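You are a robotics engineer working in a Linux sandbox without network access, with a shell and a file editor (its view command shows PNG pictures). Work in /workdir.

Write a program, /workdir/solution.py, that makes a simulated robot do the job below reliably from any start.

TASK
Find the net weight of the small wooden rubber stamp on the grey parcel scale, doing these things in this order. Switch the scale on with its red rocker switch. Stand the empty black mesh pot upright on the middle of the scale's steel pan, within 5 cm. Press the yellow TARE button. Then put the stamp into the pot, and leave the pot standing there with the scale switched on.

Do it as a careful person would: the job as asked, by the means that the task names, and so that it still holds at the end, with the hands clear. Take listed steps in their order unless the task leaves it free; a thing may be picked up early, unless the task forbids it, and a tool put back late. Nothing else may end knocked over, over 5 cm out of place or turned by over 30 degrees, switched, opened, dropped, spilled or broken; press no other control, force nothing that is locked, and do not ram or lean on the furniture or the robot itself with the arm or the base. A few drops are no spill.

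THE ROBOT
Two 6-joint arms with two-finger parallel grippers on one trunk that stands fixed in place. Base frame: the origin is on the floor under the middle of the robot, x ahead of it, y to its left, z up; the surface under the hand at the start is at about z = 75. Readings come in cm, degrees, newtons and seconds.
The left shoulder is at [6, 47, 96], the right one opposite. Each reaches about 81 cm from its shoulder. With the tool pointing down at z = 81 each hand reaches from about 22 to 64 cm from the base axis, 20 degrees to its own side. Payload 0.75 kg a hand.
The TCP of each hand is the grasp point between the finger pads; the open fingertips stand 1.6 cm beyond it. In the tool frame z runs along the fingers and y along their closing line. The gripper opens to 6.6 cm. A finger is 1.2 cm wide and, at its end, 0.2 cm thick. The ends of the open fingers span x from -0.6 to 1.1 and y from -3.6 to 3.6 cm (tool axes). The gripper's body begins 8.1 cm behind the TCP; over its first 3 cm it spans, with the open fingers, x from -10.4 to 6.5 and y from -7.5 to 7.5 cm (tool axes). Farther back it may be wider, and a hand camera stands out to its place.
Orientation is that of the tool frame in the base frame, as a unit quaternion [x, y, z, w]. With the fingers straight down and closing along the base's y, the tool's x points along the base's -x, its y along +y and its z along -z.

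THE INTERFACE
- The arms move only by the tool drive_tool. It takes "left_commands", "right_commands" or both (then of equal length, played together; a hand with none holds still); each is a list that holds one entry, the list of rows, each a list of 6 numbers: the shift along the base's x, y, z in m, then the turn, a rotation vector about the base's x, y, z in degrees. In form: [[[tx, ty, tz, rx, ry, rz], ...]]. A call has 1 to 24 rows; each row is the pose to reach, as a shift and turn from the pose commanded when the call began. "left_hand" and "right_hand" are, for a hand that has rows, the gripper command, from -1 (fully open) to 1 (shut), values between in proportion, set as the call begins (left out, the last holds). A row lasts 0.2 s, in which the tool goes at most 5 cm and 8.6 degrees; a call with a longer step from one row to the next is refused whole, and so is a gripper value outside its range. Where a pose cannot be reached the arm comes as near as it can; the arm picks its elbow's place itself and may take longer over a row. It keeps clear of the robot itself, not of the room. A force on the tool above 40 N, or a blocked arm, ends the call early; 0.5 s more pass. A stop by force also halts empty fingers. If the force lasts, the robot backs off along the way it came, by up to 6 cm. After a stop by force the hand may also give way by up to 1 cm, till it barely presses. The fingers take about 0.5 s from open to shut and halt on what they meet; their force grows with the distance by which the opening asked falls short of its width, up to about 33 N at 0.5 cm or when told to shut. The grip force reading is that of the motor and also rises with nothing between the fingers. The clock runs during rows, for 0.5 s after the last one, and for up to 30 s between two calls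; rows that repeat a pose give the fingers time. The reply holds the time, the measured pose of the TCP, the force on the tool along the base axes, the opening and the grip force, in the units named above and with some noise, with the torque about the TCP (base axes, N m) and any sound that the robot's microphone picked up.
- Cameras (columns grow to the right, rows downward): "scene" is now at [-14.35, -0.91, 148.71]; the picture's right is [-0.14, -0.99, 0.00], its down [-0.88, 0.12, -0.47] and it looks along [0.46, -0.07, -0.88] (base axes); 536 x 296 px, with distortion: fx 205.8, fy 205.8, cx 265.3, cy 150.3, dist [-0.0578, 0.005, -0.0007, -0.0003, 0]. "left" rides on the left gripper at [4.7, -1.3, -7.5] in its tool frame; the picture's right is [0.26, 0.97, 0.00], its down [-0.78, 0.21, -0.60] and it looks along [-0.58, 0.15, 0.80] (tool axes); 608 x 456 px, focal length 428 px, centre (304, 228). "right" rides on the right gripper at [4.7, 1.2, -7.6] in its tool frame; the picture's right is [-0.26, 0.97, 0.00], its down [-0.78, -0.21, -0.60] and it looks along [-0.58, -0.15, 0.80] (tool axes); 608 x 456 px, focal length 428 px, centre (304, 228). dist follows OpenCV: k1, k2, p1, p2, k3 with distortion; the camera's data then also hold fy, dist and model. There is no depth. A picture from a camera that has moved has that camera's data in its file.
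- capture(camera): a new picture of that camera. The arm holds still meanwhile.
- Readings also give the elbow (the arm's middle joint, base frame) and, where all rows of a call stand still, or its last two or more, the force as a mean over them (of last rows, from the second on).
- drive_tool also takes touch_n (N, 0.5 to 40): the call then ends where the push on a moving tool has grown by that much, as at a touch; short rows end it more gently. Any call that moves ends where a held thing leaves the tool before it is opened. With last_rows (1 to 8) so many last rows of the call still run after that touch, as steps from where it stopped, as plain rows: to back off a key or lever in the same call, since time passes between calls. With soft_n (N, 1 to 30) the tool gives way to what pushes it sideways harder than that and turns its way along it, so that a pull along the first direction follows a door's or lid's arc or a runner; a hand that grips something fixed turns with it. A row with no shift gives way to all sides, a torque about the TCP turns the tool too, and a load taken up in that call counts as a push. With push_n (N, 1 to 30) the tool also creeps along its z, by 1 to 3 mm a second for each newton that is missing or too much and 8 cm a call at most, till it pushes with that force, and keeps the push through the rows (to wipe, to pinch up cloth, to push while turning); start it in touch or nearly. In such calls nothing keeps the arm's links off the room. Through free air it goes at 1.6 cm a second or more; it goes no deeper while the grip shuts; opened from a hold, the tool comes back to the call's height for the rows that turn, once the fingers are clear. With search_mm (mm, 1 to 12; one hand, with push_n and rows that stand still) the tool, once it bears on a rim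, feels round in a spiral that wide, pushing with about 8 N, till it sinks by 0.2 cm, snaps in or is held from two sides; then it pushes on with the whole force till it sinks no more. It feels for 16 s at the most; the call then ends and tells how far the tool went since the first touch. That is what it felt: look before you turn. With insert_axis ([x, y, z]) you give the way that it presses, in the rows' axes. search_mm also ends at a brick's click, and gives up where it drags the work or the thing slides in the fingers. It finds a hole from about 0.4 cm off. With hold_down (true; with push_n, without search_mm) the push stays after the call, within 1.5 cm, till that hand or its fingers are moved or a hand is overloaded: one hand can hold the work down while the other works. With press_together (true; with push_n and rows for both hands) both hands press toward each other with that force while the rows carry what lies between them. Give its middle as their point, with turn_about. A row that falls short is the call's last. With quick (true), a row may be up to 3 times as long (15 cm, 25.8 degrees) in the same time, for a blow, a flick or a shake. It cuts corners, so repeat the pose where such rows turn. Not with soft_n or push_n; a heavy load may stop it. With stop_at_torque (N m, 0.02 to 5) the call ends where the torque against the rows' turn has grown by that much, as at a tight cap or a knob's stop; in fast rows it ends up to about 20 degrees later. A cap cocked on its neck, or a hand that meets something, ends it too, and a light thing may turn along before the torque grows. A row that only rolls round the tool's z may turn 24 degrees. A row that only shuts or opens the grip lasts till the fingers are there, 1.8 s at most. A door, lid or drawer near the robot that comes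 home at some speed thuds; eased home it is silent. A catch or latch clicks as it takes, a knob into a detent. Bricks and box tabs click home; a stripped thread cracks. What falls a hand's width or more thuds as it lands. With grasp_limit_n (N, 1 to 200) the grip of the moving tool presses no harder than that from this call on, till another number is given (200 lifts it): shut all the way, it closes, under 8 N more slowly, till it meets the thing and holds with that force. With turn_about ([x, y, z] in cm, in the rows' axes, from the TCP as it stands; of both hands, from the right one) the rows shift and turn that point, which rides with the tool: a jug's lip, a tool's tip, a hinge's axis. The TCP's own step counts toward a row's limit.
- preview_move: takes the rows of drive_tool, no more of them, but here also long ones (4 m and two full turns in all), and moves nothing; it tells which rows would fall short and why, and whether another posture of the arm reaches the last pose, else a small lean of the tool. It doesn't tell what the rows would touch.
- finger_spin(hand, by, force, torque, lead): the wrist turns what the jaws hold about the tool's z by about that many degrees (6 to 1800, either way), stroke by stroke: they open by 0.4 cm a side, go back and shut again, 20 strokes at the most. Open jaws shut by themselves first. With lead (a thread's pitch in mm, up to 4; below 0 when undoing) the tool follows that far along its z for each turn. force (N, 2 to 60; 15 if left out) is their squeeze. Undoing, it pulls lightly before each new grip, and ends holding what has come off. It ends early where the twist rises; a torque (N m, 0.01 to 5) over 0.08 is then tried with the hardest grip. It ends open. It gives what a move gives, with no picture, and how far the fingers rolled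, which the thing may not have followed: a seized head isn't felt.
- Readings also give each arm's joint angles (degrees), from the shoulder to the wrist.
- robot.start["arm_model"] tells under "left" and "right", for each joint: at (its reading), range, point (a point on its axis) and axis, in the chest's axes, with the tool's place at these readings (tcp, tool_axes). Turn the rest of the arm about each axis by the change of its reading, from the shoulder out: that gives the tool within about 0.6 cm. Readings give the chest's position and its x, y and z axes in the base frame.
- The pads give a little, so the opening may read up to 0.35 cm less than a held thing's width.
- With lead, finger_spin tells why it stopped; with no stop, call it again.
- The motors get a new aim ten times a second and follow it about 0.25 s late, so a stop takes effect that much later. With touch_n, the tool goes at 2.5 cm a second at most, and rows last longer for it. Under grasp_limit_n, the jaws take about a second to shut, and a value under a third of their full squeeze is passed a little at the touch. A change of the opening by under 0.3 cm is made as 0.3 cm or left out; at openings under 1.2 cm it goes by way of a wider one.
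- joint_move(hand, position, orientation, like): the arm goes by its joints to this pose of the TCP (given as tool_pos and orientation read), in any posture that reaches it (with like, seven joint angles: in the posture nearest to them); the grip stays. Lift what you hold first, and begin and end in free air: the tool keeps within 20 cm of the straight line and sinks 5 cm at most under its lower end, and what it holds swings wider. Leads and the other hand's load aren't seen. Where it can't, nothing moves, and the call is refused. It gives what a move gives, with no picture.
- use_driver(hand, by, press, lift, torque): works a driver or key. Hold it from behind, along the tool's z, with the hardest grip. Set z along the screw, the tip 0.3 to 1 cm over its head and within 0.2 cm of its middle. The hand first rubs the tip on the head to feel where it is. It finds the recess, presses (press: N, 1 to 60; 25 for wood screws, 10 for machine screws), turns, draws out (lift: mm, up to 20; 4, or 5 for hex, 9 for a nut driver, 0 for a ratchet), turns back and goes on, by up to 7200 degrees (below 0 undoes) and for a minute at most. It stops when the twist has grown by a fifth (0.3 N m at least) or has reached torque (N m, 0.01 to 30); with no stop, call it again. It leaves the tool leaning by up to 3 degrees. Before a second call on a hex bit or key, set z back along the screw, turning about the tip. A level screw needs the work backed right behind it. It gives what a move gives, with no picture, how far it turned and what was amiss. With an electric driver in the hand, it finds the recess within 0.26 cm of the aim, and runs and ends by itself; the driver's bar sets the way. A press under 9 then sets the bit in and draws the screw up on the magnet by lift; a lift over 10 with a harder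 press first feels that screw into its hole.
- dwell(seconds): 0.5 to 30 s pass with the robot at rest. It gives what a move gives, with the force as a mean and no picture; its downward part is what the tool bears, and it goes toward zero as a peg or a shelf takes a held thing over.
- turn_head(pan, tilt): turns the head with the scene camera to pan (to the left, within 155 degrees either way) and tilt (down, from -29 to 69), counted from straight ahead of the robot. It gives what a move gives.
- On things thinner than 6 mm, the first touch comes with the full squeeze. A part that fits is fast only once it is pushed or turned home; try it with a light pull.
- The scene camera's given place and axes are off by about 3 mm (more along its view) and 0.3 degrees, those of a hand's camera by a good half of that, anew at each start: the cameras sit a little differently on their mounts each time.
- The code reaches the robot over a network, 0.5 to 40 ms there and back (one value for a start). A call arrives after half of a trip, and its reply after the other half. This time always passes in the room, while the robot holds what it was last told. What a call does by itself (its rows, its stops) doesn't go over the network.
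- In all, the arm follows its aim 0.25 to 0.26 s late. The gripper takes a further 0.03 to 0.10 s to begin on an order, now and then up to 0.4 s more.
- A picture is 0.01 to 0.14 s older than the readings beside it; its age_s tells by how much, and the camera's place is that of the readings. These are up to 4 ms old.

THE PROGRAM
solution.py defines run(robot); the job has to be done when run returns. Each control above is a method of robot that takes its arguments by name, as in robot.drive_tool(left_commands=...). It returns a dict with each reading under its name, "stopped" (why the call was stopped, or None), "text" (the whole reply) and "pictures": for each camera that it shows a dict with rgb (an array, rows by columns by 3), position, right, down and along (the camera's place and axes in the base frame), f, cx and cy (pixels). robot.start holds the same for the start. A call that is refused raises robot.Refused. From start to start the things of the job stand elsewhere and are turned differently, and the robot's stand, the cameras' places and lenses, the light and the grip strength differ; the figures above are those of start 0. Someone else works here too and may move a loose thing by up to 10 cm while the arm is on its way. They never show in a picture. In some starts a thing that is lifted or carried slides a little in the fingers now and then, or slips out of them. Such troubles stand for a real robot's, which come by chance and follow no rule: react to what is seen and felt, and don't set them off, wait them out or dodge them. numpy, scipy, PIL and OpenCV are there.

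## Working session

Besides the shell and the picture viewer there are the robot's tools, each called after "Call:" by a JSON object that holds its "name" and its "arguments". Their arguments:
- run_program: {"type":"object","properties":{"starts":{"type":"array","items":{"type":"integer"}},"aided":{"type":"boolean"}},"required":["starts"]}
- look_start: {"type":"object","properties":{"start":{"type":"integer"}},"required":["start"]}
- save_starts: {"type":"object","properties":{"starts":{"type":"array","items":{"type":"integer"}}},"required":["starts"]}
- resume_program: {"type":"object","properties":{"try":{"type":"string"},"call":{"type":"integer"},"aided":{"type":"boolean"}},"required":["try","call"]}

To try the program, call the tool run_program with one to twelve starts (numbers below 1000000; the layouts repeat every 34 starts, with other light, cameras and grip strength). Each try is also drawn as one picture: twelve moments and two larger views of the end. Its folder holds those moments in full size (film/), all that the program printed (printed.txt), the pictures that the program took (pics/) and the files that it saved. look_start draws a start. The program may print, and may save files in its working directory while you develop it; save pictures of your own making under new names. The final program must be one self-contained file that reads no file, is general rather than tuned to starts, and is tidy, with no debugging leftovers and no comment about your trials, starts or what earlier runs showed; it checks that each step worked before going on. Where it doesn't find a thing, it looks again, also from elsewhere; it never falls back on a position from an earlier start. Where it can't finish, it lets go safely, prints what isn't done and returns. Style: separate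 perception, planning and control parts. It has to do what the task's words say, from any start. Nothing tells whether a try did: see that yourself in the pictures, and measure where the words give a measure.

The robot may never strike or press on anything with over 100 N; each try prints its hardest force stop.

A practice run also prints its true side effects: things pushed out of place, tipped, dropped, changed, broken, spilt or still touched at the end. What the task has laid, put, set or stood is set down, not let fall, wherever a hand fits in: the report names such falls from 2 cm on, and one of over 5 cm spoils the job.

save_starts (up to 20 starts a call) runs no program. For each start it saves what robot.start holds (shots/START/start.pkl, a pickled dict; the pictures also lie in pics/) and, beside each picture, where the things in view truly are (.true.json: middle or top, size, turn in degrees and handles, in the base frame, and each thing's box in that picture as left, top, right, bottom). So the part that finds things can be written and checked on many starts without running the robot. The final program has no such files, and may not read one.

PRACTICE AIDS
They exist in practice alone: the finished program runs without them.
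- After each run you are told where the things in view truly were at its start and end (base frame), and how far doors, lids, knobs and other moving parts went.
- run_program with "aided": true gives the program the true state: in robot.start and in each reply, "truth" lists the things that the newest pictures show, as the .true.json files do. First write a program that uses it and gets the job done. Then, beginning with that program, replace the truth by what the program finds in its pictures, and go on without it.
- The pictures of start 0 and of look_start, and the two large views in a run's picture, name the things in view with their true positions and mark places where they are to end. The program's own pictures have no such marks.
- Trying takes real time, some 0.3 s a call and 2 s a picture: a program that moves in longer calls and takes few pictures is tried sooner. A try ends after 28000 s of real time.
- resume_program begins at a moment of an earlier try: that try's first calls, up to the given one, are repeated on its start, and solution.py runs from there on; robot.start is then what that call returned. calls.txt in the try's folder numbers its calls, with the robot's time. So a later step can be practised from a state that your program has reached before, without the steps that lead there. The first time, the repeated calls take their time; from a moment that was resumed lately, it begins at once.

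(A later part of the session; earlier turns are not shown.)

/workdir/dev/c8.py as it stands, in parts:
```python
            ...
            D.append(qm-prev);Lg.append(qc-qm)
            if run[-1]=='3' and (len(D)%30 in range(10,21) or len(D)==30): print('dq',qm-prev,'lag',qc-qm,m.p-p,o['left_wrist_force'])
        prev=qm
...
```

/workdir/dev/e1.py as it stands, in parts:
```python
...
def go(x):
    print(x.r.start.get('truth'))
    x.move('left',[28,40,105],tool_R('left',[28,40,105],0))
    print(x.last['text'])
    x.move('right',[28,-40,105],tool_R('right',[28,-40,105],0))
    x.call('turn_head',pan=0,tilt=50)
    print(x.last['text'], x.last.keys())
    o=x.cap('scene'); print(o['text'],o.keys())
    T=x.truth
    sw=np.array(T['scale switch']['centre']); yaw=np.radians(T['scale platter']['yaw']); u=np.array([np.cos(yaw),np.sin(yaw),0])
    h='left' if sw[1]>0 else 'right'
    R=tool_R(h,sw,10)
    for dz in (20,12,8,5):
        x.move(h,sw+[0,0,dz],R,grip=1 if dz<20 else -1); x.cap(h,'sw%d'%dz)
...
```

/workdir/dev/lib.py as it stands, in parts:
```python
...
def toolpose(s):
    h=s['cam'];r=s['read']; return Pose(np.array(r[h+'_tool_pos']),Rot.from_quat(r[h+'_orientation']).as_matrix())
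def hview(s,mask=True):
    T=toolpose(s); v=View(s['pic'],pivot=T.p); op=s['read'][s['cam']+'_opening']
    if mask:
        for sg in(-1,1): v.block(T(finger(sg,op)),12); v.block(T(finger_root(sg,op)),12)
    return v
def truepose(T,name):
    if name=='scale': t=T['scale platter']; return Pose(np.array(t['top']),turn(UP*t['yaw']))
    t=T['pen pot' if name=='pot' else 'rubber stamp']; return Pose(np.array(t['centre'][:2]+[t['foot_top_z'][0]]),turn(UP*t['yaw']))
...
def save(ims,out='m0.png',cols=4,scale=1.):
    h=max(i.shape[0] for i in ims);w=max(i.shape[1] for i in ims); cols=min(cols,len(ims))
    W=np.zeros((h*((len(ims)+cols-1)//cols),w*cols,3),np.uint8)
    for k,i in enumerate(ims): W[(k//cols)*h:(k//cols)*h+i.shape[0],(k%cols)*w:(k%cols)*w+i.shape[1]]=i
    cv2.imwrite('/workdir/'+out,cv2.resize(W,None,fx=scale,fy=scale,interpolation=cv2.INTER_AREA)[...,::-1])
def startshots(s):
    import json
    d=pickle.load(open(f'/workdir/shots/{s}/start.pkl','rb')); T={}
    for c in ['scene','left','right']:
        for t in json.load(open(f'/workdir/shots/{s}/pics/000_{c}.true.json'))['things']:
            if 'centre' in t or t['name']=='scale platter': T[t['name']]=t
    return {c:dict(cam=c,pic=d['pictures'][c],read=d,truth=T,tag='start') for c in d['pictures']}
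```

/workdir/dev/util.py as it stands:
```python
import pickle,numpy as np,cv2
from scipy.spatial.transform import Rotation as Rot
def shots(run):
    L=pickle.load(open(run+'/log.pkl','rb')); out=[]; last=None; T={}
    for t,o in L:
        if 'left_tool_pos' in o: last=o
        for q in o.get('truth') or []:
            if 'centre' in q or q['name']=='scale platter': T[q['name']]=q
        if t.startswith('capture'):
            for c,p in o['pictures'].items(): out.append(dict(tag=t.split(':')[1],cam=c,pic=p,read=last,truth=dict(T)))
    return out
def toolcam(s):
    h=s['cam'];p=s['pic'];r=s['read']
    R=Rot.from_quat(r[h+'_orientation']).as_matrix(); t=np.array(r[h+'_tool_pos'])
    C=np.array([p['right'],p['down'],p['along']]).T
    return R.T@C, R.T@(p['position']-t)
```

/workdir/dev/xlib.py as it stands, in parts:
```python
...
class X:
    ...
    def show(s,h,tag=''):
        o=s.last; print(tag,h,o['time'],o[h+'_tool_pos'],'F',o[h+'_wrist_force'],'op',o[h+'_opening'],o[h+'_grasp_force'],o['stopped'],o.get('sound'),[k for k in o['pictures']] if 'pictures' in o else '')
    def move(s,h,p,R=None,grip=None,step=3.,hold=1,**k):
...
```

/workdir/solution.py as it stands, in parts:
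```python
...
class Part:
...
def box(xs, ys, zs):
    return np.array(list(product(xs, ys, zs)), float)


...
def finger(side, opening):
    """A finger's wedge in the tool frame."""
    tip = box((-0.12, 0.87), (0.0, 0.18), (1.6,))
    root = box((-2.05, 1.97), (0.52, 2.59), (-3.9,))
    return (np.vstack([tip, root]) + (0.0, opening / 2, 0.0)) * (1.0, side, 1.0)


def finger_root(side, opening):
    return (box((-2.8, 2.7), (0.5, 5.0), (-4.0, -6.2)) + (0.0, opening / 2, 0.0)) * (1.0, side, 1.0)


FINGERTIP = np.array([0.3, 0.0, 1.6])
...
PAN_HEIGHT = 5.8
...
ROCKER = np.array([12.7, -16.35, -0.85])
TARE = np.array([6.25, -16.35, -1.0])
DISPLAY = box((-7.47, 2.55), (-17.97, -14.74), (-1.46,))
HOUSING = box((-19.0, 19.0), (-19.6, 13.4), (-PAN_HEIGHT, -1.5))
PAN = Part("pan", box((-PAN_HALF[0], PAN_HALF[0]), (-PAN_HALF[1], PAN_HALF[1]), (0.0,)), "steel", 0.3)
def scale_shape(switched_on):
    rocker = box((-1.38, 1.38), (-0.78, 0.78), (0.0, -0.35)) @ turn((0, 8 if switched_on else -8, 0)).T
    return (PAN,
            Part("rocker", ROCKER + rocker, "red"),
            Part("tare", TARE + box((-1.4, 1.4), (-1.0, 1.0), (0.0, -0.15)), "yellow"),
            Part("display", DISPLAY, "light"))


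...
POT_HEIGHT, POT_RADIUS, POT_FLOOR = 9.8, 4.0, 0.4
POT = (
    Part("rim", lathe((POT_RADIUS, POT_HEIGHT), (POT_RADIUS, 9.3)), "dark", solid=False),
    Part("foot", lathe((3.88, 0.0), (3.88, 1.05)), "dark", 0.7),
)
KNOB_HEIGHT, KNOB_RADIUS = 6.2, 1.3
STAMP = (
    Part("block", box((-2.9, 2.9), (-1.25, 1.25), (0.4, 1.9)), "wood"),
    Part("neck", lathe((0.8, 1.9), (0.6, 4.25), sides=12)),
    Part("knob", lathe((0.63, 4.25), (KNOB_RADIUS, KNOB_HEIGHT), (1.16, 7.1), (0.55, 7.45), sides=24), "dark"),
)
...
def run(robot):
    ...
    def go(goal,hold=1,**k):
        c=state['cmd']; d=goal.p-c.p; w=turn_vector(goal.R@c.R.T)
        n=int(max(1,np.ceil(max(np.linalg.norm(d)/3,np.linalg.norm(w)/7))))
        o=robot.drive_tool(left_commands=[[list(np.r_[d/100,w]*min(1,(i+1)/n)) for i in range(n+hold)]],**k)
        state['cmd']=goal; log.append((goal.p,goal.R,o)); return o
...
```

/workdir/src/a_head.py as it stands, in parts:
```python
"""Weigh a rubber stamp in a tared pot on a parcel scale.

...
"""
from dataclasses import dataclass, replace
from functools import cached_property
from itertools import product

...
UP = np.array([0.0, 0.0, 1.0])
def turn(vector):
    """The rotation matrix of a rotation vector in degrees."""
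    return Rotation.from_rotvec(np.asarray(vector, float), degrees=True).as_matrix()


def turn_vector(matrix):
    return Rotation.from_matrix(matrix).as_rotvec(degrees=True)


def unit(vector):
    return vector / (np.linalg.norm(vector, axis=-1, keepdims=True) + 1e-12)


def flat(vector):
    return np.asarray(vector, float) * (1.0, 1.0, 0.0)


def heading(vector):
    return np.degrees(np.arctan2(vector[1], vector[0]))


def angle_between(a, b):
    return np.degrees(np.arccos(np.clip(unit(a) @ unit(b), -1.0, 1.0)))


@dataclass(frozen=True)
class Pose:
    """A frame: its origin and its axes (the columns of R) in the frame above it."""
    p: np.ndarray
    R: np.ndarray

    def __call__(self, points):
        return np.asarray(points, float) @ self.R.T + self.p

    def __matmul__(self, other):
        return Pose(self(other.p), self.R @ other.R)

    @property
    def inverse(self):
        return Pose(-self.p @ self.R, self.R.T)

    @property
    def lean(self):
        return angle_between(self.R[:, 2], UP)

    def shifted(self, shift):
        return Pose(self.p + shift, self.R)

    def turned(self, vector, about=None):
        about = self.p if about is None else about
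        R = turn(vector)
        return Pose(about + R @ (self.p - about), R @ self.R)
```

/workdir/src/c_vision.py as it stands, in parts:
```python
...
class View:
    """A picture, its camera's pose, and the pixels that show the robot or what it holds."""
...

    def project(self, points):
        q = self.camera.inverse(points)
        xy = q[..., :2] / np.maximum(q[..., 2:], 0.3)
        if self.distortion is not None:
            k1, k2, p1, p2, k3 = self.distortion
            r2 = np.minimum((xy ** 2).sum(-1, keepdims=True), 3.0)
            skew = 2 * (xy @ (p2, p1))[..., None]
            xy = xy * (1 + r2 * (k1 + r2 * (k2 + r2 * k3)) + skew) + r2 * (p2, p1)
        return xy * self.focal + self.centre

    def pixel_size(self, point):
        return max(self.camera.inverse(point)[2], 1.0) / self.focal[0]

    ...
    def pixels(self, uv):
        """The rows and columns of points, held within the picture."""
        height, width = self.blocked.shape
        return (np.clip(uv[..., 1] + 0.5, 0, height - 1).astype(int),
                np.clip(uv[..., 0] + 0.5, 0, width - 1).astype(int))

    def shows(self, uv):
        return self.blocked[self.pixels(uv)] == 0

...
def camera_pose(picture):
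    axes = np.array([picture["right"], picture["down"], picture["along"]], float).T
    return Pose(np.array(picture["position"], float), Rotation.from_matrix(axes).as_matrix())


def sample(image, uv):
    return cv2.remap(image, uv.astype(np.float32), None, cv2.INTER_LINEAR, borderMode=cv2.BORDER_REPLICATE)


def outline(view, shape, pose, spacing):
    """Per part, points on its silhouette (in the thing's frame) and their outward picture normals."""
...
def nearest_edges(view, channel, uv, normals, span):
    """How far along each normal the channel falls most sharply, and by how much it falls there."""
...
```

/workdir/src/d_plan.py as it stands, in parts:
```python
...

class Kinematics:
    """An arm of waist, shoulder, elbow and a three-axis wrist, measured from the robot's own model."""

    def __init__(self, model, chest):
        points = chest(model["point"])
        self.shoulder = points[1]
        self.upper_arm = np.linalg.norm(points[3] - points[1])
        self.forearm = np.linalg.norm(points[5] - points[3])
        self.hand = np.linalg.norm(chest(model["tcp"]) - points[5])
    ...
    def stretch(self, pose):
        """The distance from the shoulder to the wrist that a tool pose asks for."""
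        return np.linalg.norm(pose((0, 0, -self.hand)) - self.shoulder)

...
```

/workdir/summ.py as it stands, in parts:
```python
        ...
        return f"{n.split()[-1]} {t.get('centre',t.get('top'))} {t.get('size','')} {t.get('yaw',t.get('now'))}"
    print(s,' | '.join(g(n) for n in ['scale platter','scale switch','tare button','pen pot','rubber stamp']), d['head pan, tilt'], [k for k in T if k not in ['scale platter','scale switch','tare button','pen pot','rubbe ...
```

```bash
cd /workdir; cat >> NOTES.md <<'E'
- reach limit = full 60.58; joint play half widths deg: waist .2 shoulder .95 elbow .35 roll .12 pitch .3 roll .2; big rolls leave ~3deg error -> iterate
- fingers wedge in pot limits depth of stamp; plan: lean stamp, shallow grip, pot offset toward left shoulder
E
python3 - <<'E'
s=open('src/c_vision.py').read()
s=s[:s.index("@dataclass(frozen=True)\nclass Doubt")]+'''@dataclass(frozen=True)
class Doubt:
    """How far a guessed pose may be off: across, up, in its yaw, and by a turn about the view's pivot."""
    across: float
    up: float
    yaw: float
    aim: float = 0.0


@dataclass(frozen=True)
class Fit:
    pose: Pose
    support: dict  # per part, the share of its visible outline that lies on an edge
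    visible: dict  # per part, the share of its outline that is in view
    score: float  # the mean support of the parts, each counted as far as it is in view


def fit_shape(view, shape, guess, doubt, spans=(12, 8, 4, 2.5, 2.5), spacing=5.0):
    """Move a shape from a guessed pose till its outline lies on the picture's edges."""
    sigma = np.array([doubt.across, doubt.across, doubt.up, doubt.yaw] + 3 * [doubt.aim])

    def pose_at(x):
        x = x * sigma
        return guess.turned(x[3] * UP).shifted(x[:3]).turned(x[4:], view.pivot)

    def edges(pose, span):
        for part, points, normals in outline(view, shape, pose, spacing):
            uv = view.project(pose(points))
            shown = view.shows(uv)
            offsets, falls = np.zeros((2, 0))
            if shown.any():
                offsets, falls = nearest_edges(view, part.channel, uv[shown], normals[shown], span)
            yield part, points[shown], normals[shown], uv[shown], offsets, falls, shown.sum() / max(len(uv), 1)

    x = np.zeros(7)
    for span in spans:
        found = [(points, normals, (uv * normals).sum(1) + offsets, part.weight * np.clip(falls / 20 - 0.2, 0, 1))
                 for part, points, normals, uv, offsets, falls, _ in edges(pose_at(x), span)]
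        points, normals, targets, weights = (np.concatenate(column) for column in zip(*found))

        def misses(x):
            return (view.project(pose_at(x)(points)) * normals).sum(1) - targets

        slopes = np.array([(misses(x + 0.01 * e) - misses(x)) / 0.01 for e in np.eye(7)])
        for tolerance in (span, span / 2, span / 4, span / 4):
            miss = misses(x)
            w = 0.3 * weights / (1 + (miss / max(tolerance, 0.8)) ** 2) ** 2 / max(1.0, span / 3) ** 2
            x = x - np.linalg.solve((slopes * w) @ slopes.T + np.eye(7), (slopes * w) @ miss + x)

    support, visible, counts = {}, {}, {}
    for part, _, _, _, offsets, falls, share in edges(pose_at(x), 3):
        support[part.name] = np.sum((abs(offsets) < 1.5) & (falls > 8)) / max(len(falls), 1)
        visible[part.name] = share
        counts[part.name] = part.weight * min(1.0, 2.5 * share)
    score = sum(support[name] * counts[name] for name in counts) / max(sum(counts.values()), 1.2)
    return Fit(pose_at(x), support, visible, score)


def focus(shape):
    """The middle of a shape's main parts."""
    return np.mean([part.corners.mean(0) for part in shape if part.weight == 1.0] or [np.zeros(3)], axis=0)


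def likely_poses(view, shape, guesses, radius, blur, count):
    """Slide each guess over a level square; return the poses whose outlines best follow the picture's slopes."""
    step = 1.3 * blur * view.pixel_size(guesses[0](focus(shape)))
    ticks = np.arange(-radius, radius + 1e-6, step)
    shifts = box(ticks, ticks, (0.0,))
    slopes = {part.channel: view.slopes(part.channel, blur) for part in shape if part.channel}
    scores = np.zeros((len(guesses), len(shifts)))
    for score, guess in zip(scores, guesses):
        for part, points, normals in outline(view, shape, guess, 10.0 * blur):
            if len(points):
                uv = view.project(guess(points) + shifts[:, None])
                score += part.weight * (slopes[part.channel][view.pixels(uv)] * normals).sum(2).mean(1)
    best, which = scores.max(0), scores.argmax(0)
    poses = []
    for _ in range(count):
        k = best.argmax()
        poses.append(guesses[which[k]].shifted(shifts[k]))
        best[np.linalg.norm(shifts - shifts[k], axis=1) < 4 * step] = -np.inf
    return poses


def best_fit(view, shape, guesses, doubt, **options):
    return max((fit_shape(view, shape, guess, doubt, **options) for guess in guesses), key=lambda fit: fit.score)


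def find_close(view, shape, guess, radius, yaws=(0,)):
    """A thing in a hand camera's picture, within a radius of a guess that the hand's sag may have tilted."""
    middle = guess(focus(shape))
    leans = [np.zeros(3)] + [turn(UP * a) @ (4.0, 0, 0) for a in range(0, 360, 72)]
    guesses = [guess.turned(UP * yaw, middle).turned(lean, middle).shifted(UP * height)
               for yaw in yaws for lean in (leans if len(yaws) == 1 else leans[:1]) for height in (0, -1.2, 1.2)]
    starts = [guess] + likely_poses(view, shape, guesses, radius, 2.5, 3)
    return best_fit(view, shape, starts, Doubt(1.5, 1.5, 8.0, 3.5))


def find_mount(picture, mount, opening):
    """A hand camera's pose in the tool frame, trued by where the fingers show in its picture."""
    view = View(picture, mount)
    view.blocked[int(0.72 * len(view.blocked)):] = 1
    fingers = [Part(str(side), finger(side, opening), "dark", solid=False) for side in (-1, 1)]
    fit = fit_shape(view, fingers, Pose(np.zeros(3), np.eye(3)), Doubt(0.2, 0.2, 0.2), (20, 14, 8, 4, 2.5), 4.0)
    return fit.pose.inverse @ mount if fit.score > 0.7 else mount


def contrast(view, part, pose):
    """How much a flat part of the panel stands out from the panel at its two ends."""
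    middle, image = part.corners.mean(0), view.image(part.channel, 0.6)
    inside = middle + 0.4 * (part.corners - middle)
    beside = middle + box((-1, 1), (0,), (0,)) * (np.ptp(part.corners[:, 0]) / 2 + 1.0)
    return sample(image, view.project(pose(inside))[None]).mean() - sample(image, view.project(pose(beside))[None]).mean()


def find_scale(view, middle, radius):
    """The scale in a picture of the scene camera, or None."""
    guesses = [Pose(middle + PAN_HEIGHT * UP, turn(UP * yaw)) for yaw in range(0, 180, 4)]
    for start in likely_poses(view, [PAN], guesses, radius, 1.5, 3):
        fit = fit_shape(view, [PAN], start, Doubt(2.0, 0.3, 4.0), (5, 3, 2), 3.0)
        ways = fit.pose, fit.pose.turned(180 * UP)
        marks = [np.sum(np.clip([contrast(view, part, pose) for part in scale_shape(False)[1:]], -20, 40))
                 for pose in ways]
        if fit.support["pan"] > 0.7 and max(marks) > 55 and np.ptp(marks) > 25:
            return ways[int(np.argmax(marks))]
    return None


def find_far(view, shape, guesses, radius):
    """A small thing in a picture of the scene camera: the fits near a list of guesses, best first."""
    starts = [pose for group in guesses for pose in likely_poses(view, shape, group, radius, 0.8, 2)]
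    fits = [fit_shape(view, shape, start, Doubt(0.7, 0.1, 15.0), (2, 2), 1.5) for start in starts]
    return sorted(fits, key=lambda fit: -fit.score)


def display_image(view, scale):
    """The display seen square on, 20 pixels a cm; and the share of it that is in view."""
    (left, low, z), (right, high, _) = DISPLAY.min(0), DISPLAY.max(0)
    x, y = np.meshgrid(np.arange(left + 0.2, right - 0.2, 0.05), np.arange(high - 0.15, low + 0.15, -0.05))
    uv = view.project(scale(np.dstack([x, y, np.full_like(x, z)])))
    return sample(view.image("light", 0.5), uv), view.shows(uv).mean()


def read_display(view, scale):
    image, shown = display_image(view, scale)
    if shown < 0.97:
        return None
    ground = cv2.morphologyEx(image, cv2.MORPH_CLOSE, np.ones((15, 15), np.uint8))
    ink = (image < 0.72 * ground).astype(np.uint8)
    _, _, stats, _ = cv2.connectedComponentsWithStats(ink)
    marks = [s for s in stats[1:] if s[cv2.CC_STAT_HEIGHT] > 20]
    return "" if not marks else "0" if len(marks) == 2 else "5" * (len(marks) - 1)


'''
s=s.replace('''    def project(self, points):''','''    def project(self, points):''')
open('src/c_vision.py','w').write(s)
s=open('src/a_head.py').read()
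s=s.replace("from dataclasses import dataclass, replace\nfrom functools import cached_property\n","from dataclasses import dataclass\n")
s=s.replace('''@dataclass(frozen=True)
class Pose:''','''def turn_onto(a, b):
    """The shortest turn, as a rotation vector, that takes one direction to another."""
    return unit(np.cross(a, b)) * angle_between(a, b)


def wrapped(angle):
    return (angle + 180.0) % 360.0 - 180.0


@dataclass(frozen=True)
class Pose:''')
open('src/a_head.py','w').write(s)

s=open('src/d_plan.py').read()
s=s.replace('''class Kinematics:''','''EASY_STRETCH, FULL_STRETCH = 0.978, 0.993  # shares of the arm's length from shoulder to wrist
TRAVEL_HEIGHT = 22.0  # of the empty tool over the bench
BUTTON_LOOKS, POT_LOOKS, STAMP_LOOKS = (10.0, 4.5), (11.0, 5.0), (11.0, 4.0)  # heights over the contact
POT_GRIP_DEPTH = 1.2  # of the TCP under the rim
KNOB_GRIP = np.array([0.3, 0.0, 0.9])  # the knob's widest place in the tool frame
POT_INSIDE = 3.75
GRIPPER_BODY = np.vstack([box(np.linspace(-10.4, 6.5, 6), np.linspace(-7.5, 7.5, 5), (-8.1, -11.1)),
                          box((-4, 0, 4), (-4, 0, 4), (-5.5, -15.0, -20.0))])


class Kinematics:''')
s=s.replace('''        """The distance from the shoulder to the wrist that a tool pose asks for."""
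        return np.linalg.norm(pose((0, 0, -self.hand)) - self.shoulder)''','''        """The share of the arm's length that a tool pose asks for."""
        return np.linalg.norm(pose((0, 0, -self.hand)) - self.shoulder) / (self.upper_arm + self.forearm)''')
s+='''    def bearing(self, point):
        return heading(point - self.shoulder)

    def strain(self, pose):
        """0 for a pose well within the joints' ranges, and growing with how far it lies beyond."""
        _, shoulder, elbow, twist, pitch, roll = self.joints(pose)
        excess = (200 * (self.stretch(pose) - EASY_STRETCH), shoulder - 78, elbow - 150,
                  abs(twist) - 100, 14 - pitch, pitch - 118, abs(roll) - 164)
        return float(np.maximum(excess, 0).sum())

    def leaned_into_reach(self, pose, pivot):
        """The pose, leaned about a pivot by as little as brings the wrist within reach."""
        for _ in range(25):
            if self.stretch(pose) <= FULL_STRETCH:
                break
            pose = pose.turned(turn(UP * self.bearing(pose.p)) @ (0, -1.0, 0), pivot)
        return pose

    def raised(self, pose, height):
        """The pose at that height or above, drawn in toward the shoulder as far as its reach needs."""
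        pose = pose.shifted(UP * max(height - pose.p[2], 0.0))
        inward = unit(flat(self.shoulder - pose.p))
        for _ in range(80):
            if self.stretch(pose) <= FULL_STRETCH:
                break
            pose = pose.shifted(0.25 * inward)
        return pose

    def path(self, start, goal, step):
        """Poses from start to goal on an arc round the waist, the tool rolling the way its joint allows."""
        def coordinates(pose):
            bearing = self.bearing(pose.p)
            local = Pose(self.shoulder, turn(UP * bearing)).inverse @ pose
            lean = turn_onto(-UP, local.R[:, 2])
            level = (turn(lean) @ tool_axes(0, 0, 0)).T @ local.R
            roll = self.joints(pose)[5]
            return np.array([bearing, *local.p, *lean, roll + wrapped(heading(level[:, 0]) - roll)])

        def pose_at(c):
            return Pose(self.shoulder, turn(UP * c[0])) @ Pose(c[1:4], turn(c[4:7]) @ tool_axes(0, 0, c[7]))

        a, b = coordinates(start), coordinates(goal)
        turning = abs(b[0] - a[0]) + np.linalg.norm((b - a)[4:])
        count = int(max(1, np.ceil(np.linalg.norm(goal.p - start.p) / step), np.ceil(turning / min(7.5, 5 * step))))
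        return [pose_at(a + (b - a) * (k + 1) / count) for k in range(count)]


def tool_axes(bearing, tilt, roll):
    """Fingers down, leaning toward a bearing. The camera is under the fingers at roll 0, over them at 180."""
    return turn(UP * bearing) @ turn((0, 180 - tilt, 0)) @ turn(UP * roll)


def gap_to_box(points, pose, corners):
    local = pose.inverse(points)
    outside = np.maximum(corners.min(0) - local, local - corners.max(0))
    return (np.linalg.norm(np.maximum(outside, 0), axis=1) + np.minimum(outside.max(1), 0)).min()


@dataclass
class World:
    """What is known of the things; a pose is None where the thing hasn't been found."""
    bench: float
    scale: Pose = None
    pot: Pose = None
    stamp: Pose = None

    def crowding(self, tool, ignore=None):
        """By how much the gripper's body lacks a safe distance from the bench and the things."""
        points = tool(GRIPPER_BODY)
        gaps = [points[:, 2].min() - self.bench - 2.0]
        for name, corners in (("scale", np.vstack([HOUSING, PAN.corners])),
                              ("pot", box((-4, 4), (-4, 4), (0, POT_HEIGHT))),
                              ("stamp", box((-3, 3), (-2, 2), (0, 7.5)))):
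            if name != ignore and getattr(self, name) is not None:
                gaps.append(gap_to_box(points, getattr(self, name), corners))
        return max(0.0, 2.5 - min(gaps))


def cheapest(options):
    return min(options, key=lambda option: option[0])[1:]


def view_cost(axes):
    """A price for how far the hand camera's line of sight past the fingertips is from the vertical."""
    return (angle_between(axes @ (-0.45, 0.0, 0.89), -UP) / 25) ** 2


def fingertip(axes):
    """The point of the shut fingertips, in the tool frame, that touches a level surface first."""
    return FINGERTIP + (0.4 * np.clip(-axes[2, 0] / 0.15, -1, 1), 0.0, 0.0)


def pressing_pose(point, axes):
    return Pose(point - axes @ fingertip(axes), axes)


def plan_press(arms, world, point):
    """The arm and the tool's axes for looking at a point of the panel and pressing it."""
    def options():
        for side, arm in arms.items():
            for tilt, roll in product(range(5, 50, 4), range(-160, 161, 20)):
                axes = tool_axes(arm.bearing(point), tilt, roll)
                contact = pressing_pose(point, axes)
                look = contact.shifted(UP * BUTTON_LOOKS[0])
                across = abs(axes[:, 0] @ world.scale.R[:, 0])
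                cost = (tilt / 20) ** 2 + view_cost(axes) + 0.5 * across + 3 * (arm.strain(contact) + arm.strain(look))
                yield cost + 5 * (world.crowding(contact) + world.crowding(look)), side, axes
    return cheapest(options())


def plan_look(arms, world, point, near, distance=22.0, avoid=()):
    """An arm and a tool pose that show a point between the open fingers, from no line of sight in avoid."""
    def options():
        for side, arm in arms.items():
            for tilt, roll in product(range(-10, 50, 6), range(-160, 161, 20)):
                axes = tool_axes(arm.bearing(point), tilt, roll)
                sight = axes @ unit(np.array([-0.45, 0.0, 0.89]))
                tool = Pose(point - (distance - 9.0) * sight, axes)
                cost = view_cost(axes) + 3 * arm.strain(tool) + 5 * world.crowding(tool)
                cost += np.linalg.norm(turn_vector(axes @ near[side].R.T)) / 120
                cost += np.linalg.norm(tool.p - near[side].p) / 25
                if world.pot is not None:
                    line = np.linspace(point, tool((4.7, 0, -7.5)), 15)
                    fingers = tool(box((0,), (-5, 0, 5), (1.6, -3.0)))
                    gap = gap_to_box(np.vstack([line, fingers]), world.pot, box((-4, 4), (-4, 4), (0, POT_HEIGHT)))
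                    cost += 3 * max(0.0, 3.0 - gap)
                yield cost + sum(4 * (angle_between(sight, line) < 14) for line in avoid), side, tool, sight
    return cheapest(options())


def plan_spot(arms, scale, pot_side, stamp_side):
    """Where to stand the pot: the middle of the pan, or a little nearer where the arms' reach is short."""
    def options():
        for shift in box(np.arange(-3, 3.1, 0.5), np.arange(-3, 3.1, 0.5), (0,)):
            if np.linalg.norm(shift) <= 3.0:
                spot = scale.p + shift
                far = [np.linalg.norm(flat(spot - arms[side].shoulder)) for side in (stamp_side, pot_side)]
                yield max(far[0] - 58, 0) ** 2 + 0.4 * max(far[1] - 62, 0) ** 2 + 1.2 * shift @ shift, spot
    return cheapest(options())[0]


def wall_grip(pot, axes, wall):
    """The tool's pose with the pot's wall between the fingers; wall is the sign of tool y toward that wall."""
    outward = wall * unit(flat(axes[:, 1]))
    point = pot((0, 0, POT_HEIGHT - POT_GRIP_DEPTH)) + (POT_RADIUS - 0.1) * outward
    return Pose(point - axes @ (FINGERTIP[0], 0, 0), axes)


def knob_grip(stamp, axes):
    return Pose(stamp((0, 0, KNOB_HEIGHT)) - axes @ KNOB_GRIP, axes)


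def plan_transfer(arm, world, name, grips, looks, above):
    """A grip that suits both where a thing stands and the place above its goal: the tool's axes and the grip.

    Each grip is a function of the thing's pose and the tool's axes."""
    thing = getattr(world, name)

    def cost_at(pose, grip, tilt, swing, heights):
        tool = grip(pose, tool_axes(arm.bearing(pose.p) + swing, tilt, 180))
        strain = sum(arm.strain(tool.shifted(UP * height)) for height in heights)
        return 3 * strain + 5 * world.crowding(tool, name) + abs(swing) / 200

    def options():
        for grip, tilt, sign in product(grips, range(12, 50, 3), (-1, 1)):
            swings = [sign * swing for swing in range(12, 130, 6)]
            pick, swing = min((cost_at(thing, grip, tilt, s, (0, looks[0])), s) for s in swings)
            place = min(cost_at(Pose(above, np.eye(3)), grip, tilt, s, (0,)) for s in swings[:8])
            yield pick + place + tilt / 10, tool_axes(arm.bearing(thing.p) + swing, tilt, 180), grip
    return cheapest(options())


def plan_hold(arm, held, point, roll_sign):
    """The tool's pose that has a held thing upright with its foot at a point, turned as suits the arm."""
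    def options():
        for yaw in range(0, 360, 4):
            tool = Pose(point, turn(UP * yaw)) @ held.inverse
            roll = arm.joints(tool)[5]
            yield 3 * arm.strain(tool) + abs(roll - 155 * roll_sign) / 50 + 50 * (roll * roll_sign < 0), tool
    return cheapest(options())[0]


def room_in_pot(pot, points):
    """The least distance from the pot's wall of those points that are under its rim."""
    local = pot.inverse(points)
    under = local[local[:, 2] < POT_HEIGHT + 0.1]
    return POT_INSIDE - np.linalg.norm(under[:, :2], axis=1).max(initial=0.0)


def plan_lowering(arm, pot, entry, held, opening):
    """The tool's lowest pose with the stamp in the pot and room for the fingers to open.

    Leaning the stamp puts the slanting fingers nearer to the middle of the pot's mouth."""
    wedges = [finger(side, opening + 0.3) for side in (-1, 1)]
    edges = np.vstack([np.linspace(wedge[:4], wedge[4:], 23).reshape(-1, 3) for wedge in wedges])
    block = held(box((-3, 3), (-1.4, 1.4), (0.0, 2.0)))
    forward = unit(flat(entry.R[:, 0]))

    def options():
        for lean, shift, gap in product(range(0, 15, 2), np.arange(-0.4, 0.61, 0.1), np.arange(0.0, 2.6, 0.1)):
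            tool = entry.turned(lean * np.cross(UP, forward))
            corners = tool(block)
            tool = tool.shifted(flat(pot.p - corners.mean(0)) + shift * forward
                                + UP * (pot.p[2] + POT_FLOOR + gap - corners[:, 2].min()))
            fall = tool(block).mean(0)[2] - 1.0 - pot.p[2] - POT_FLOOR
            lack = max(0, -room_in_pot(pot, tool(edges))) + max(0, 0.25 - room_in_pot(pot, tool(block)))
            yield fall + lean / 40 + 8 * lack + 200 * max(0, arm.stretch(tool) - FULL_STRETCH + 0.004), tool, gap
    return cheapest(options())


'''
open('src/d_plan.py','w').write(s)
E
cat > src/e_hand.py <<'E'
# ---------------------------------------------------------------------------------------------
# Control
# ---------------------------------------------------------------------------------------------

BENCH_HEIGHT = 75.0
FULL_OPENING = 6.6
JOINT_PLAY = np.array([0.18, 0.85, 0.32, 0.1, 0.25, 0.15])  # how far each joint's friction holds it behind its aim


class Setback(Exception):
    """An attempt at a step has failed; the step may be tried again."""


class Body:
    """The robot, its latest readings and its scene camera."""

    def __init__(self, robot):
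        self.robot = robot
        self.readings = robot.start
        self.chest = Pose(np.array(robot.start["chest position"]), np.array(robot.start["chest axes"]).T)
        self.sounds = []
        self.hands = {side: Hand(self, side) for side in ("left", "right")}
        self.arms = {side: hand.arm for side, hand in self.hands.items()}

    def call(self, control, **arguments):
        try:
            self.readings = getattr(self.robot, control)(**arguments)
        except self.robot.Refused as refusal:
            raise Setback(f"the robot refused a move ({refusal})")
        self.sounds += [line for line in self.readings["text"].splitlines() if line.startswith("heard")]
        return self.readings

    def picture(self, camera):
        return self.robot.capture(camera=camera)["pictures"][camera]

    def scene(self):
        """A new view of the scene camera, with the grippers left out."""
        view = View(self.picture("scene"))
        for hand in self.hands.values():
            view.block(hand.tool(box((-10, 6.5), (-7.5, 7.5), (-8, -13))), 1)
            for side in (-1, 1):
                view.block(hand.tool(np.vstack([finger(side, hand.opening), finger_root(side, hand.opening)])), 2)
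        return view


class Hand:
    """One arm with its gripper and camera.

    The joints' readings miss some degrees of sag. Each look at a thing whose upright is known updates
    a correction for that, and all poses given to or by this class are the corrected ones."""

    def __init__(self, body, side):
        self.body, self.side = body, side
        self.arm = Kinematics(body.robot.start["arm_model"][side], body.chest)
        picture = body.robot.start["pictures"][side]
        self.stated_mount = self.reading.inverse @ camera_pose(picture)
        self.mount = find_mount(picture, self.stated_mount, self.opening)
        self.correction = np.eye(3)
        self.play = np.zeros(6)

    def _read(self, name):
        return np.array(self.body.readings[f"{self.side}_{name}"])

    @property
    def reading(self):
        return Pose(self._read("tool_pos"), Rotation.from_quat(self._read("orientation")).as_matrix())

    @property
    def tool(self):
        return Pose(self.reading.p, self.correction @ self.reading.R)

    @property
    def opening(self):
        return float(self._read("opening"))

    @property
    def force(self):
        return self._read("wrist_force")

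    @property
    def roll_sign(self):
        return np.sign(self.arm.joints(self.reading)[5])

    def view(self):
        picture = self.body.picture(self.side)
        reading = camera_pose(picture) @ self.stated_mount.inverse
        tool = Pose(reading.p, self.correction @ reading.R)
        view = View(picture, tool @ self.mount, tool.p)
        for side in (-1, 1):
            view.block(tool(finger(side, self.opening)), 6)
            view.block(tool(finger_root(side, self.opening)), 10)
        return view

    def straighten(self, view, seen, expected):
        """Take the tilt between a thing as seen and as it must stand for the hand's own; return the thing's pose."""
        fix = turn_onto(seen.R @ expected.R[2], UP)
        self.correction = turn(fix) @ self.correction
        return seen.turned(fix, view.pivot)

    def _drive(self, rows, **options):
        return self.body.call("drive_tool", **{f"{self.side}_commands": [rows]}, **options)

    def _follow(self, path, **options):
        """Drive through poses as they should read, each joint led by the play that its friction asks for."""
        joints, play = self.arm.joints(self.reading), self.play
        aims = [self.arm.pose(joints + play)]
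        for pose in path:
            last, joints = joints, self.arm.joints(pose)
            play = np.clip(play + 12 * JOINT_PLAY * wrapped(joints - last), -JOINT_PLAY, JOINT_PLAY)
            start, aim = aims[-1], self.arm.pose(joints + play)
            shift, rotation = aim.p - start.p, turn_vector(aim.R @ start.R.T)
            count = int(max(np.linalg.norm(shift) / 4.5, np.linalg.norm(rotation) / 8.3)) + 1
            aims += [start.turned(rotation * k / count).shifted(shift * k / count) for k in range(1, count + 1)]
        aims += [aims[-1]] * 2
        for first in range(0, len(aims) - 1, 24):
            start = aims[first]
            rows = [[*((aim.p - start.p) / 100), *turn_vector(aim.R @ start.R.T)] for aim in aims[first + 1:first + 25]]
            reply = self._drive([[float(value) for value in row] for row in rows], **options)
            if reply["stopped"] or "out of reach" in reply["text"]:
                break
        self.play = np.clip(play + wrapped(joints - self.arm.joints(self.reading)), -JOINT_PLAY, JOINT_PLAY)
        return reply["stopped"]

    def _target(self, goal, pivot=None):
        target = Pose(goal.p, self.correction.T @ goal.R)
        return self.arm.leaned_into_reach(target, goal.p if pivot is None else pivot)

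    def move(self, goal, within=0.5, step=2.5, pivot=None):
        """Go to a pose, and correct till the tool is within that distance of it."""
        target = self._target(goal, pivot)
        for attempt in range(6):
            miss = np.linalg.norm((target.p - self.reading.p) * (1.0, 1.0, 0.6))
            if miss < within and np.linalg.norm(turn_vector(target.R @ self.reading.R.T)) < 0.6 + 3 * within:
                return
            stopped = self._follow(self.arm.path(self.reading, target, step))
            if stopped:
                raise Setback(f"the {self.side} arm was stopped ({stopped})")
        if np.linalg.norm(target.p - self.reading.p) > within + 0.8:
            raise Setback(f"the {self.side} arm can't get to its place")

    def rise(self, height):
        if self.tool.p[2] < height - 1.0:
            lifted = self.arm.raised(self.reading, height)
            self.move(Pose(lifted.p, self.correction @ lifted.R), 1.5)

    def travel(self, goal, within=0.5):
        """Go to a pose by way of a height that is clear of all things."""
        height = BENCH_HEIGHT + TRAVEL_HEIGHT
        if np.linalg.norm(flat(goal.p - self.tool.p)) > 4 or np.linalg.norm(turn_vector(goal.R @ self.tool.R.T)) > 20:
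            self.rise(height)
            self.move(self.arm.raised(goal, height), 2.0, 3.5)
        self.move(goal, within)

    def park(self):
        """Stand clear of the things and of the scene camera's view."""
        place = self.arm.shoulder + (23.0, -0.06 * self.arm.shoulder[1], 9.0)
        if np.linalg.norm(place - self.tool.p) > 4:
            self.rise(BENCH_HEIGHT + TRAVEL_HEIGHT)
            roll = np.clip(self.arm.joints(self.reading)[5], -150, 150)
            self.move(Pose(place, tool_axes(self.arm.bearing(place), 0, roll)), 3.0, 3.5)

    def grip(self, opening):
        """Open the fingers that wide; 0 shuts them."""
        command = float(np.clip(1 - 2 * opening / FULL_OPENING, -1, 1))
        self._drive([[0.0] * 6] * 3, **{f"{self.side}_hand": command})

    def feel_down(self, goal, done, step=0.25, pivot=None):
        """Step down the line to a pose till done(the push so far in cm of lag, in N) or the pose is reached."""
        target = self._target(goal, pivot)
        line = self.arm.path(self.reading, target, step)
        heights = np.array([pose.p[2] for pose in line])
        lag, free = 0.0, None
        for _ in range(len(line) + 30):
            height = self.reading.p[2]
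            if height < target.p[2] + 0.05:
                return False
            aim = line[int(np.argmin(abs(heights - (height - step))))]
            if self._follow([aim]):
                return True
            lag = max(0.0, lag + self.reading.p[2] - aim.p[2] - 0.04)
            free = self.force[2] if free is None or lag < 0.05 else free
            if done(lag, self.force[2] - free):
                return True
        return True


E
cat > src/f_job.py <<'E'
class Job:
    def __init__(self, robot):
        self.body = Body(robot)
        self.world = World(BENCH_HEIGHT)
        self.switched_on = False

    def park(self):
        for hand in sorted(self.body.hands.values(), key=lambda hand: hand.tool.p[2]):
            hand.park()

    def take_turn(self, side):
        """The hand of that side, with the other one out of its way."""
        self.body.hands["left" if side == "right" else "right"].park()
        return self.body.hands[side]

    def side_for(self, point):
        return min(self.body.arms, key=lambda side: np.linalg.norm(point - self.body.arms[side].shoulder))

    def survey(self):
        self.park()
        self.body.call("turn_head", pan=0, tilt=50)
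        view = self.body.scene()
        self.world.scale = find_scale(view, np.array([48, 0, BENCH_HEIGHT]), 26)
        self.world.pot = self.find(view, POT, (0,))
        self.world.stamp = self.find(view, STAMP, range(0, 180, 20))

    def find(self, view, shape, yaws):
        guesses = [[Pose(np.array([45.0, y, BENCH_HEIGHT]), turn(UP * yaw)) for yaw in yaws] for y in (-45, -15, 15, 45)]
        fit = find_far(view, shape, guesses, 22)[0]
        return fit.pose if fit.score > 0.7 else None

    def look_at(self, hand, shape, guess, radius=3.5, yaws=(0,), hidden=()):
        view = hand.view()
        for corners in hidden:
            view.block(hand.tool(corners), 8)
        fit = find_close(view, shape, guess, radius)
        if fit.score < 0.6 and yaws:
            fit = find_close(view, shape, guess, 12.0, yaws)
        if fit.score < 0.6:
            raise Setback("it isn't where it was seen")
        return view, fit, hand.straighten(view, fit.pose, guess)

    def close_in(self, hand, shape, thing, contact, heights, yaws=(0,)):
        """Come down over a thing, looking at each height; return where it is for this hand."""
        hand.travel(contact(thing).shifted(UP * heights[0]), 0.8)
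        thing = self.look_at(hand, shape, thing, yaws=yaws)[2]
        for _ in range(4):
            aim = contact(thing)
            if np.linalg.norm(flat(aim.p - hand.tool.p)) > 2.5:
                hand.move(aim.shifted(UP * heights[0]), 0.8)
            else:
                hand.move(aim.shifted(UP * heights[1]), 0.25)
            thing = self.look_at(hand, shape, thing, 2.0, yaws)[2]
            if np.linalg.norm(contact(thing).p + UP * heights[1] - hand.tool.p) < 0.8:
                return thing
        raise Setback("the hand doesn't settle over it")

    def read_scale(self):
        lines = []
        point = self.world.scale(DISPLAY.mean(0))
        for _ in range(3):
            near = {side: hand.tool for side, hand in self.body.hands.items()}
            side, tool, line = plan_look(self.body.arms, self.world, point, near, avoid=lines)
            lines.append(line)
            hand = self.take_turn(side)
            hand.travel(tool, 1.0)
            view, fit, _ = self.look_at(hand, scale_shape(self.switched_on), self.world.scale)
            text = read_display(view, fit.pose)
            if text is not None:
                return text
        return None

    def press(self, spot):
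        side, axes = plan_press(self.body.arms, self.world, self.world.scale(spot))
        hand = self.take_turn(side)
        scale = self.close_in(hand, scale_shape(self.switched_on), self.world.scale,
                              lambda scale: pressing_pose(scale(spot), axes), BUTTON_LOOKS)
        contact = pressing_pose(scale(spot), axes)
        hand.grip(0)
        hand.move(contact.shifted(UP * 1.0), 0.1, 1.0, scale(spot))
        self.body.sounds.clear()
        hand.feel_down(contact.shifted(UP * -1.5), lambda lag, push: self.body.sounds or push > 20, pivot=scale(spot))
        hand.move(contact.shifted(UP * 6.0), 1.5)
        hand.grip(FULL_OPENING)

    def switch_on(self):
        self.press(ROCKER + (0.8, 0, 0.1))
        self.switched_on = True
        print("display", self.read_scale())

    def held_pose(self, hand, shape, held, doubt):
        view = hand.view()
        fit = fit_shape(view, shape, hand.tool @ held, doubt)
        return fit, hand.tool.inverse @ fit.pose

    def stand_pot(self):
        world = self.world
        hand = self.take_turn(self.side_for(world.pot.p))
        spot = plan_spot(self.body.arms, world.scale, hand.side, self.side_for(world.stamp.p))
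        grips = [lambda pot, axes, wall=wall: wall_grip(pot, axes, wall) for wall in (-1, 1)]
        axes, grip = plan_transfer(hand.arm, world, "pot", grips, POT_LOOKS, spot + 2.5 * UP)
        pot = self.close_in(hand, POT, world.pot, lambda pot: grip(pot, axes), POT_LOOKS)
        hand.move(grip(pot, axes), 0.15, 1.5)
        pot = self.look_at(hand, POT, pot, 1.0)[2]
        hand.move(grip(pot, axes), 0.15, 1.5)
        held = hand.tool.inverse @ pot
        hand.grip(0)
        self.held_pose(hand, POT, held, Doubt(0.4, 0.4, 0, 5))
        hand.move(hand.tool.shifted(UP * (spot[2] + 2.5 - pot.p[2])), 1.0, 2.0)
        fit, held = self.held_pose(hand, POT, held, Doubt(0.4, 0.4, 0, 5))
        tool = plan_hold(hand.arm, held, spot, hand.roll_sign)
        hand.move(tool.shifted(UP * 2.5), 0.5, 2.0)
        fit, held = self.held_pose(hand, POT, held, Doubt(0.4, 0.4, 0, 5))
        self.body.scene()
        tool = plan_hold(hand.arm, held, spot, hand.roll_sign)
        hand.move(tool.shifted(UP * 1.5), 0.2)
        hand.feel_down(tool.shifted(UP * -1.5), lambda lag, push: lag > 0.4)
        hand.view()
        hand.grip(4.0)
        hand.rise(hand.tool.p[2] + 6.0)
        hand.grip(FULL_OPENING)
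        hand.park()
        fit = find_far(self.body.scene(), POT, [[Pose(world.scale.p, np.eye(3))]], 12)[0]
        world.pot = fit.pose
        print("pot", fit.score, fit.pose.p - world.scale.p, spot - world.scale.p)

    def tare(self):
        print("display", self.read_scale())
        self.press(TARE)
        print("display", self.read_scale())

    def put_stamp(self):
        world = self.world
        hand = self.take_turn(self.side_for(world.stamp.p))
        over_rim = UP * (POT_HEIGHT + 1.0)
        axes, _ = plan_transfer(hand.arm, world, "stamp", [knob_grip], STAMP_LOOKS, world.pot.p + over_rim)
        stamp = self.close_in(hand, STAMP, world.stamp, lambda stamp: knob_grip(stamp, axes), STAMP_LOOKS,
                              range(0, 180, 15))
        hand.move(knob_grip(stamp, axes), 0.12, 1.5)
        stamp = self.look_at(hand, STAMP, stamp, 1.0)[2]
        hand.move(knob_grip(stamp, axes), 0.12, 1.5)
        held = hand.tool.inverse @ stamp
        hand.grip(0)
        self.held_pose(hand, STAMP, held, Doubt(0.3, 0.3, 5, 4))
        hand.move(hand.tool.shifted(UP * (world.pot.p[2] + 2.5 - stamp.p[2])), 1.0, 2.0)
        fit, held = self.held_pose(hand, STAMP, held, Doubt(0.3, 0.3, 5, 4))
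        pot = world.pot
        entry = plan_hold(hand.arm, held, pot.p + over_rim, hand.roll_sign)
        inward = unit(flat(hand.arm.shoulder - pot.p))
        hand.move(entry.shifted(10.5 * inward - UP * (POT_HEIGHT - 1.5)), 1.0, 2.0)
        hand.move(entry.shifted(10.5 * inward + UP * 0.7), 1.0, 2.0)
        hidden = [held(part.corners) for part in STAMP]
        for back in (4.0, 0.0, 0.0):
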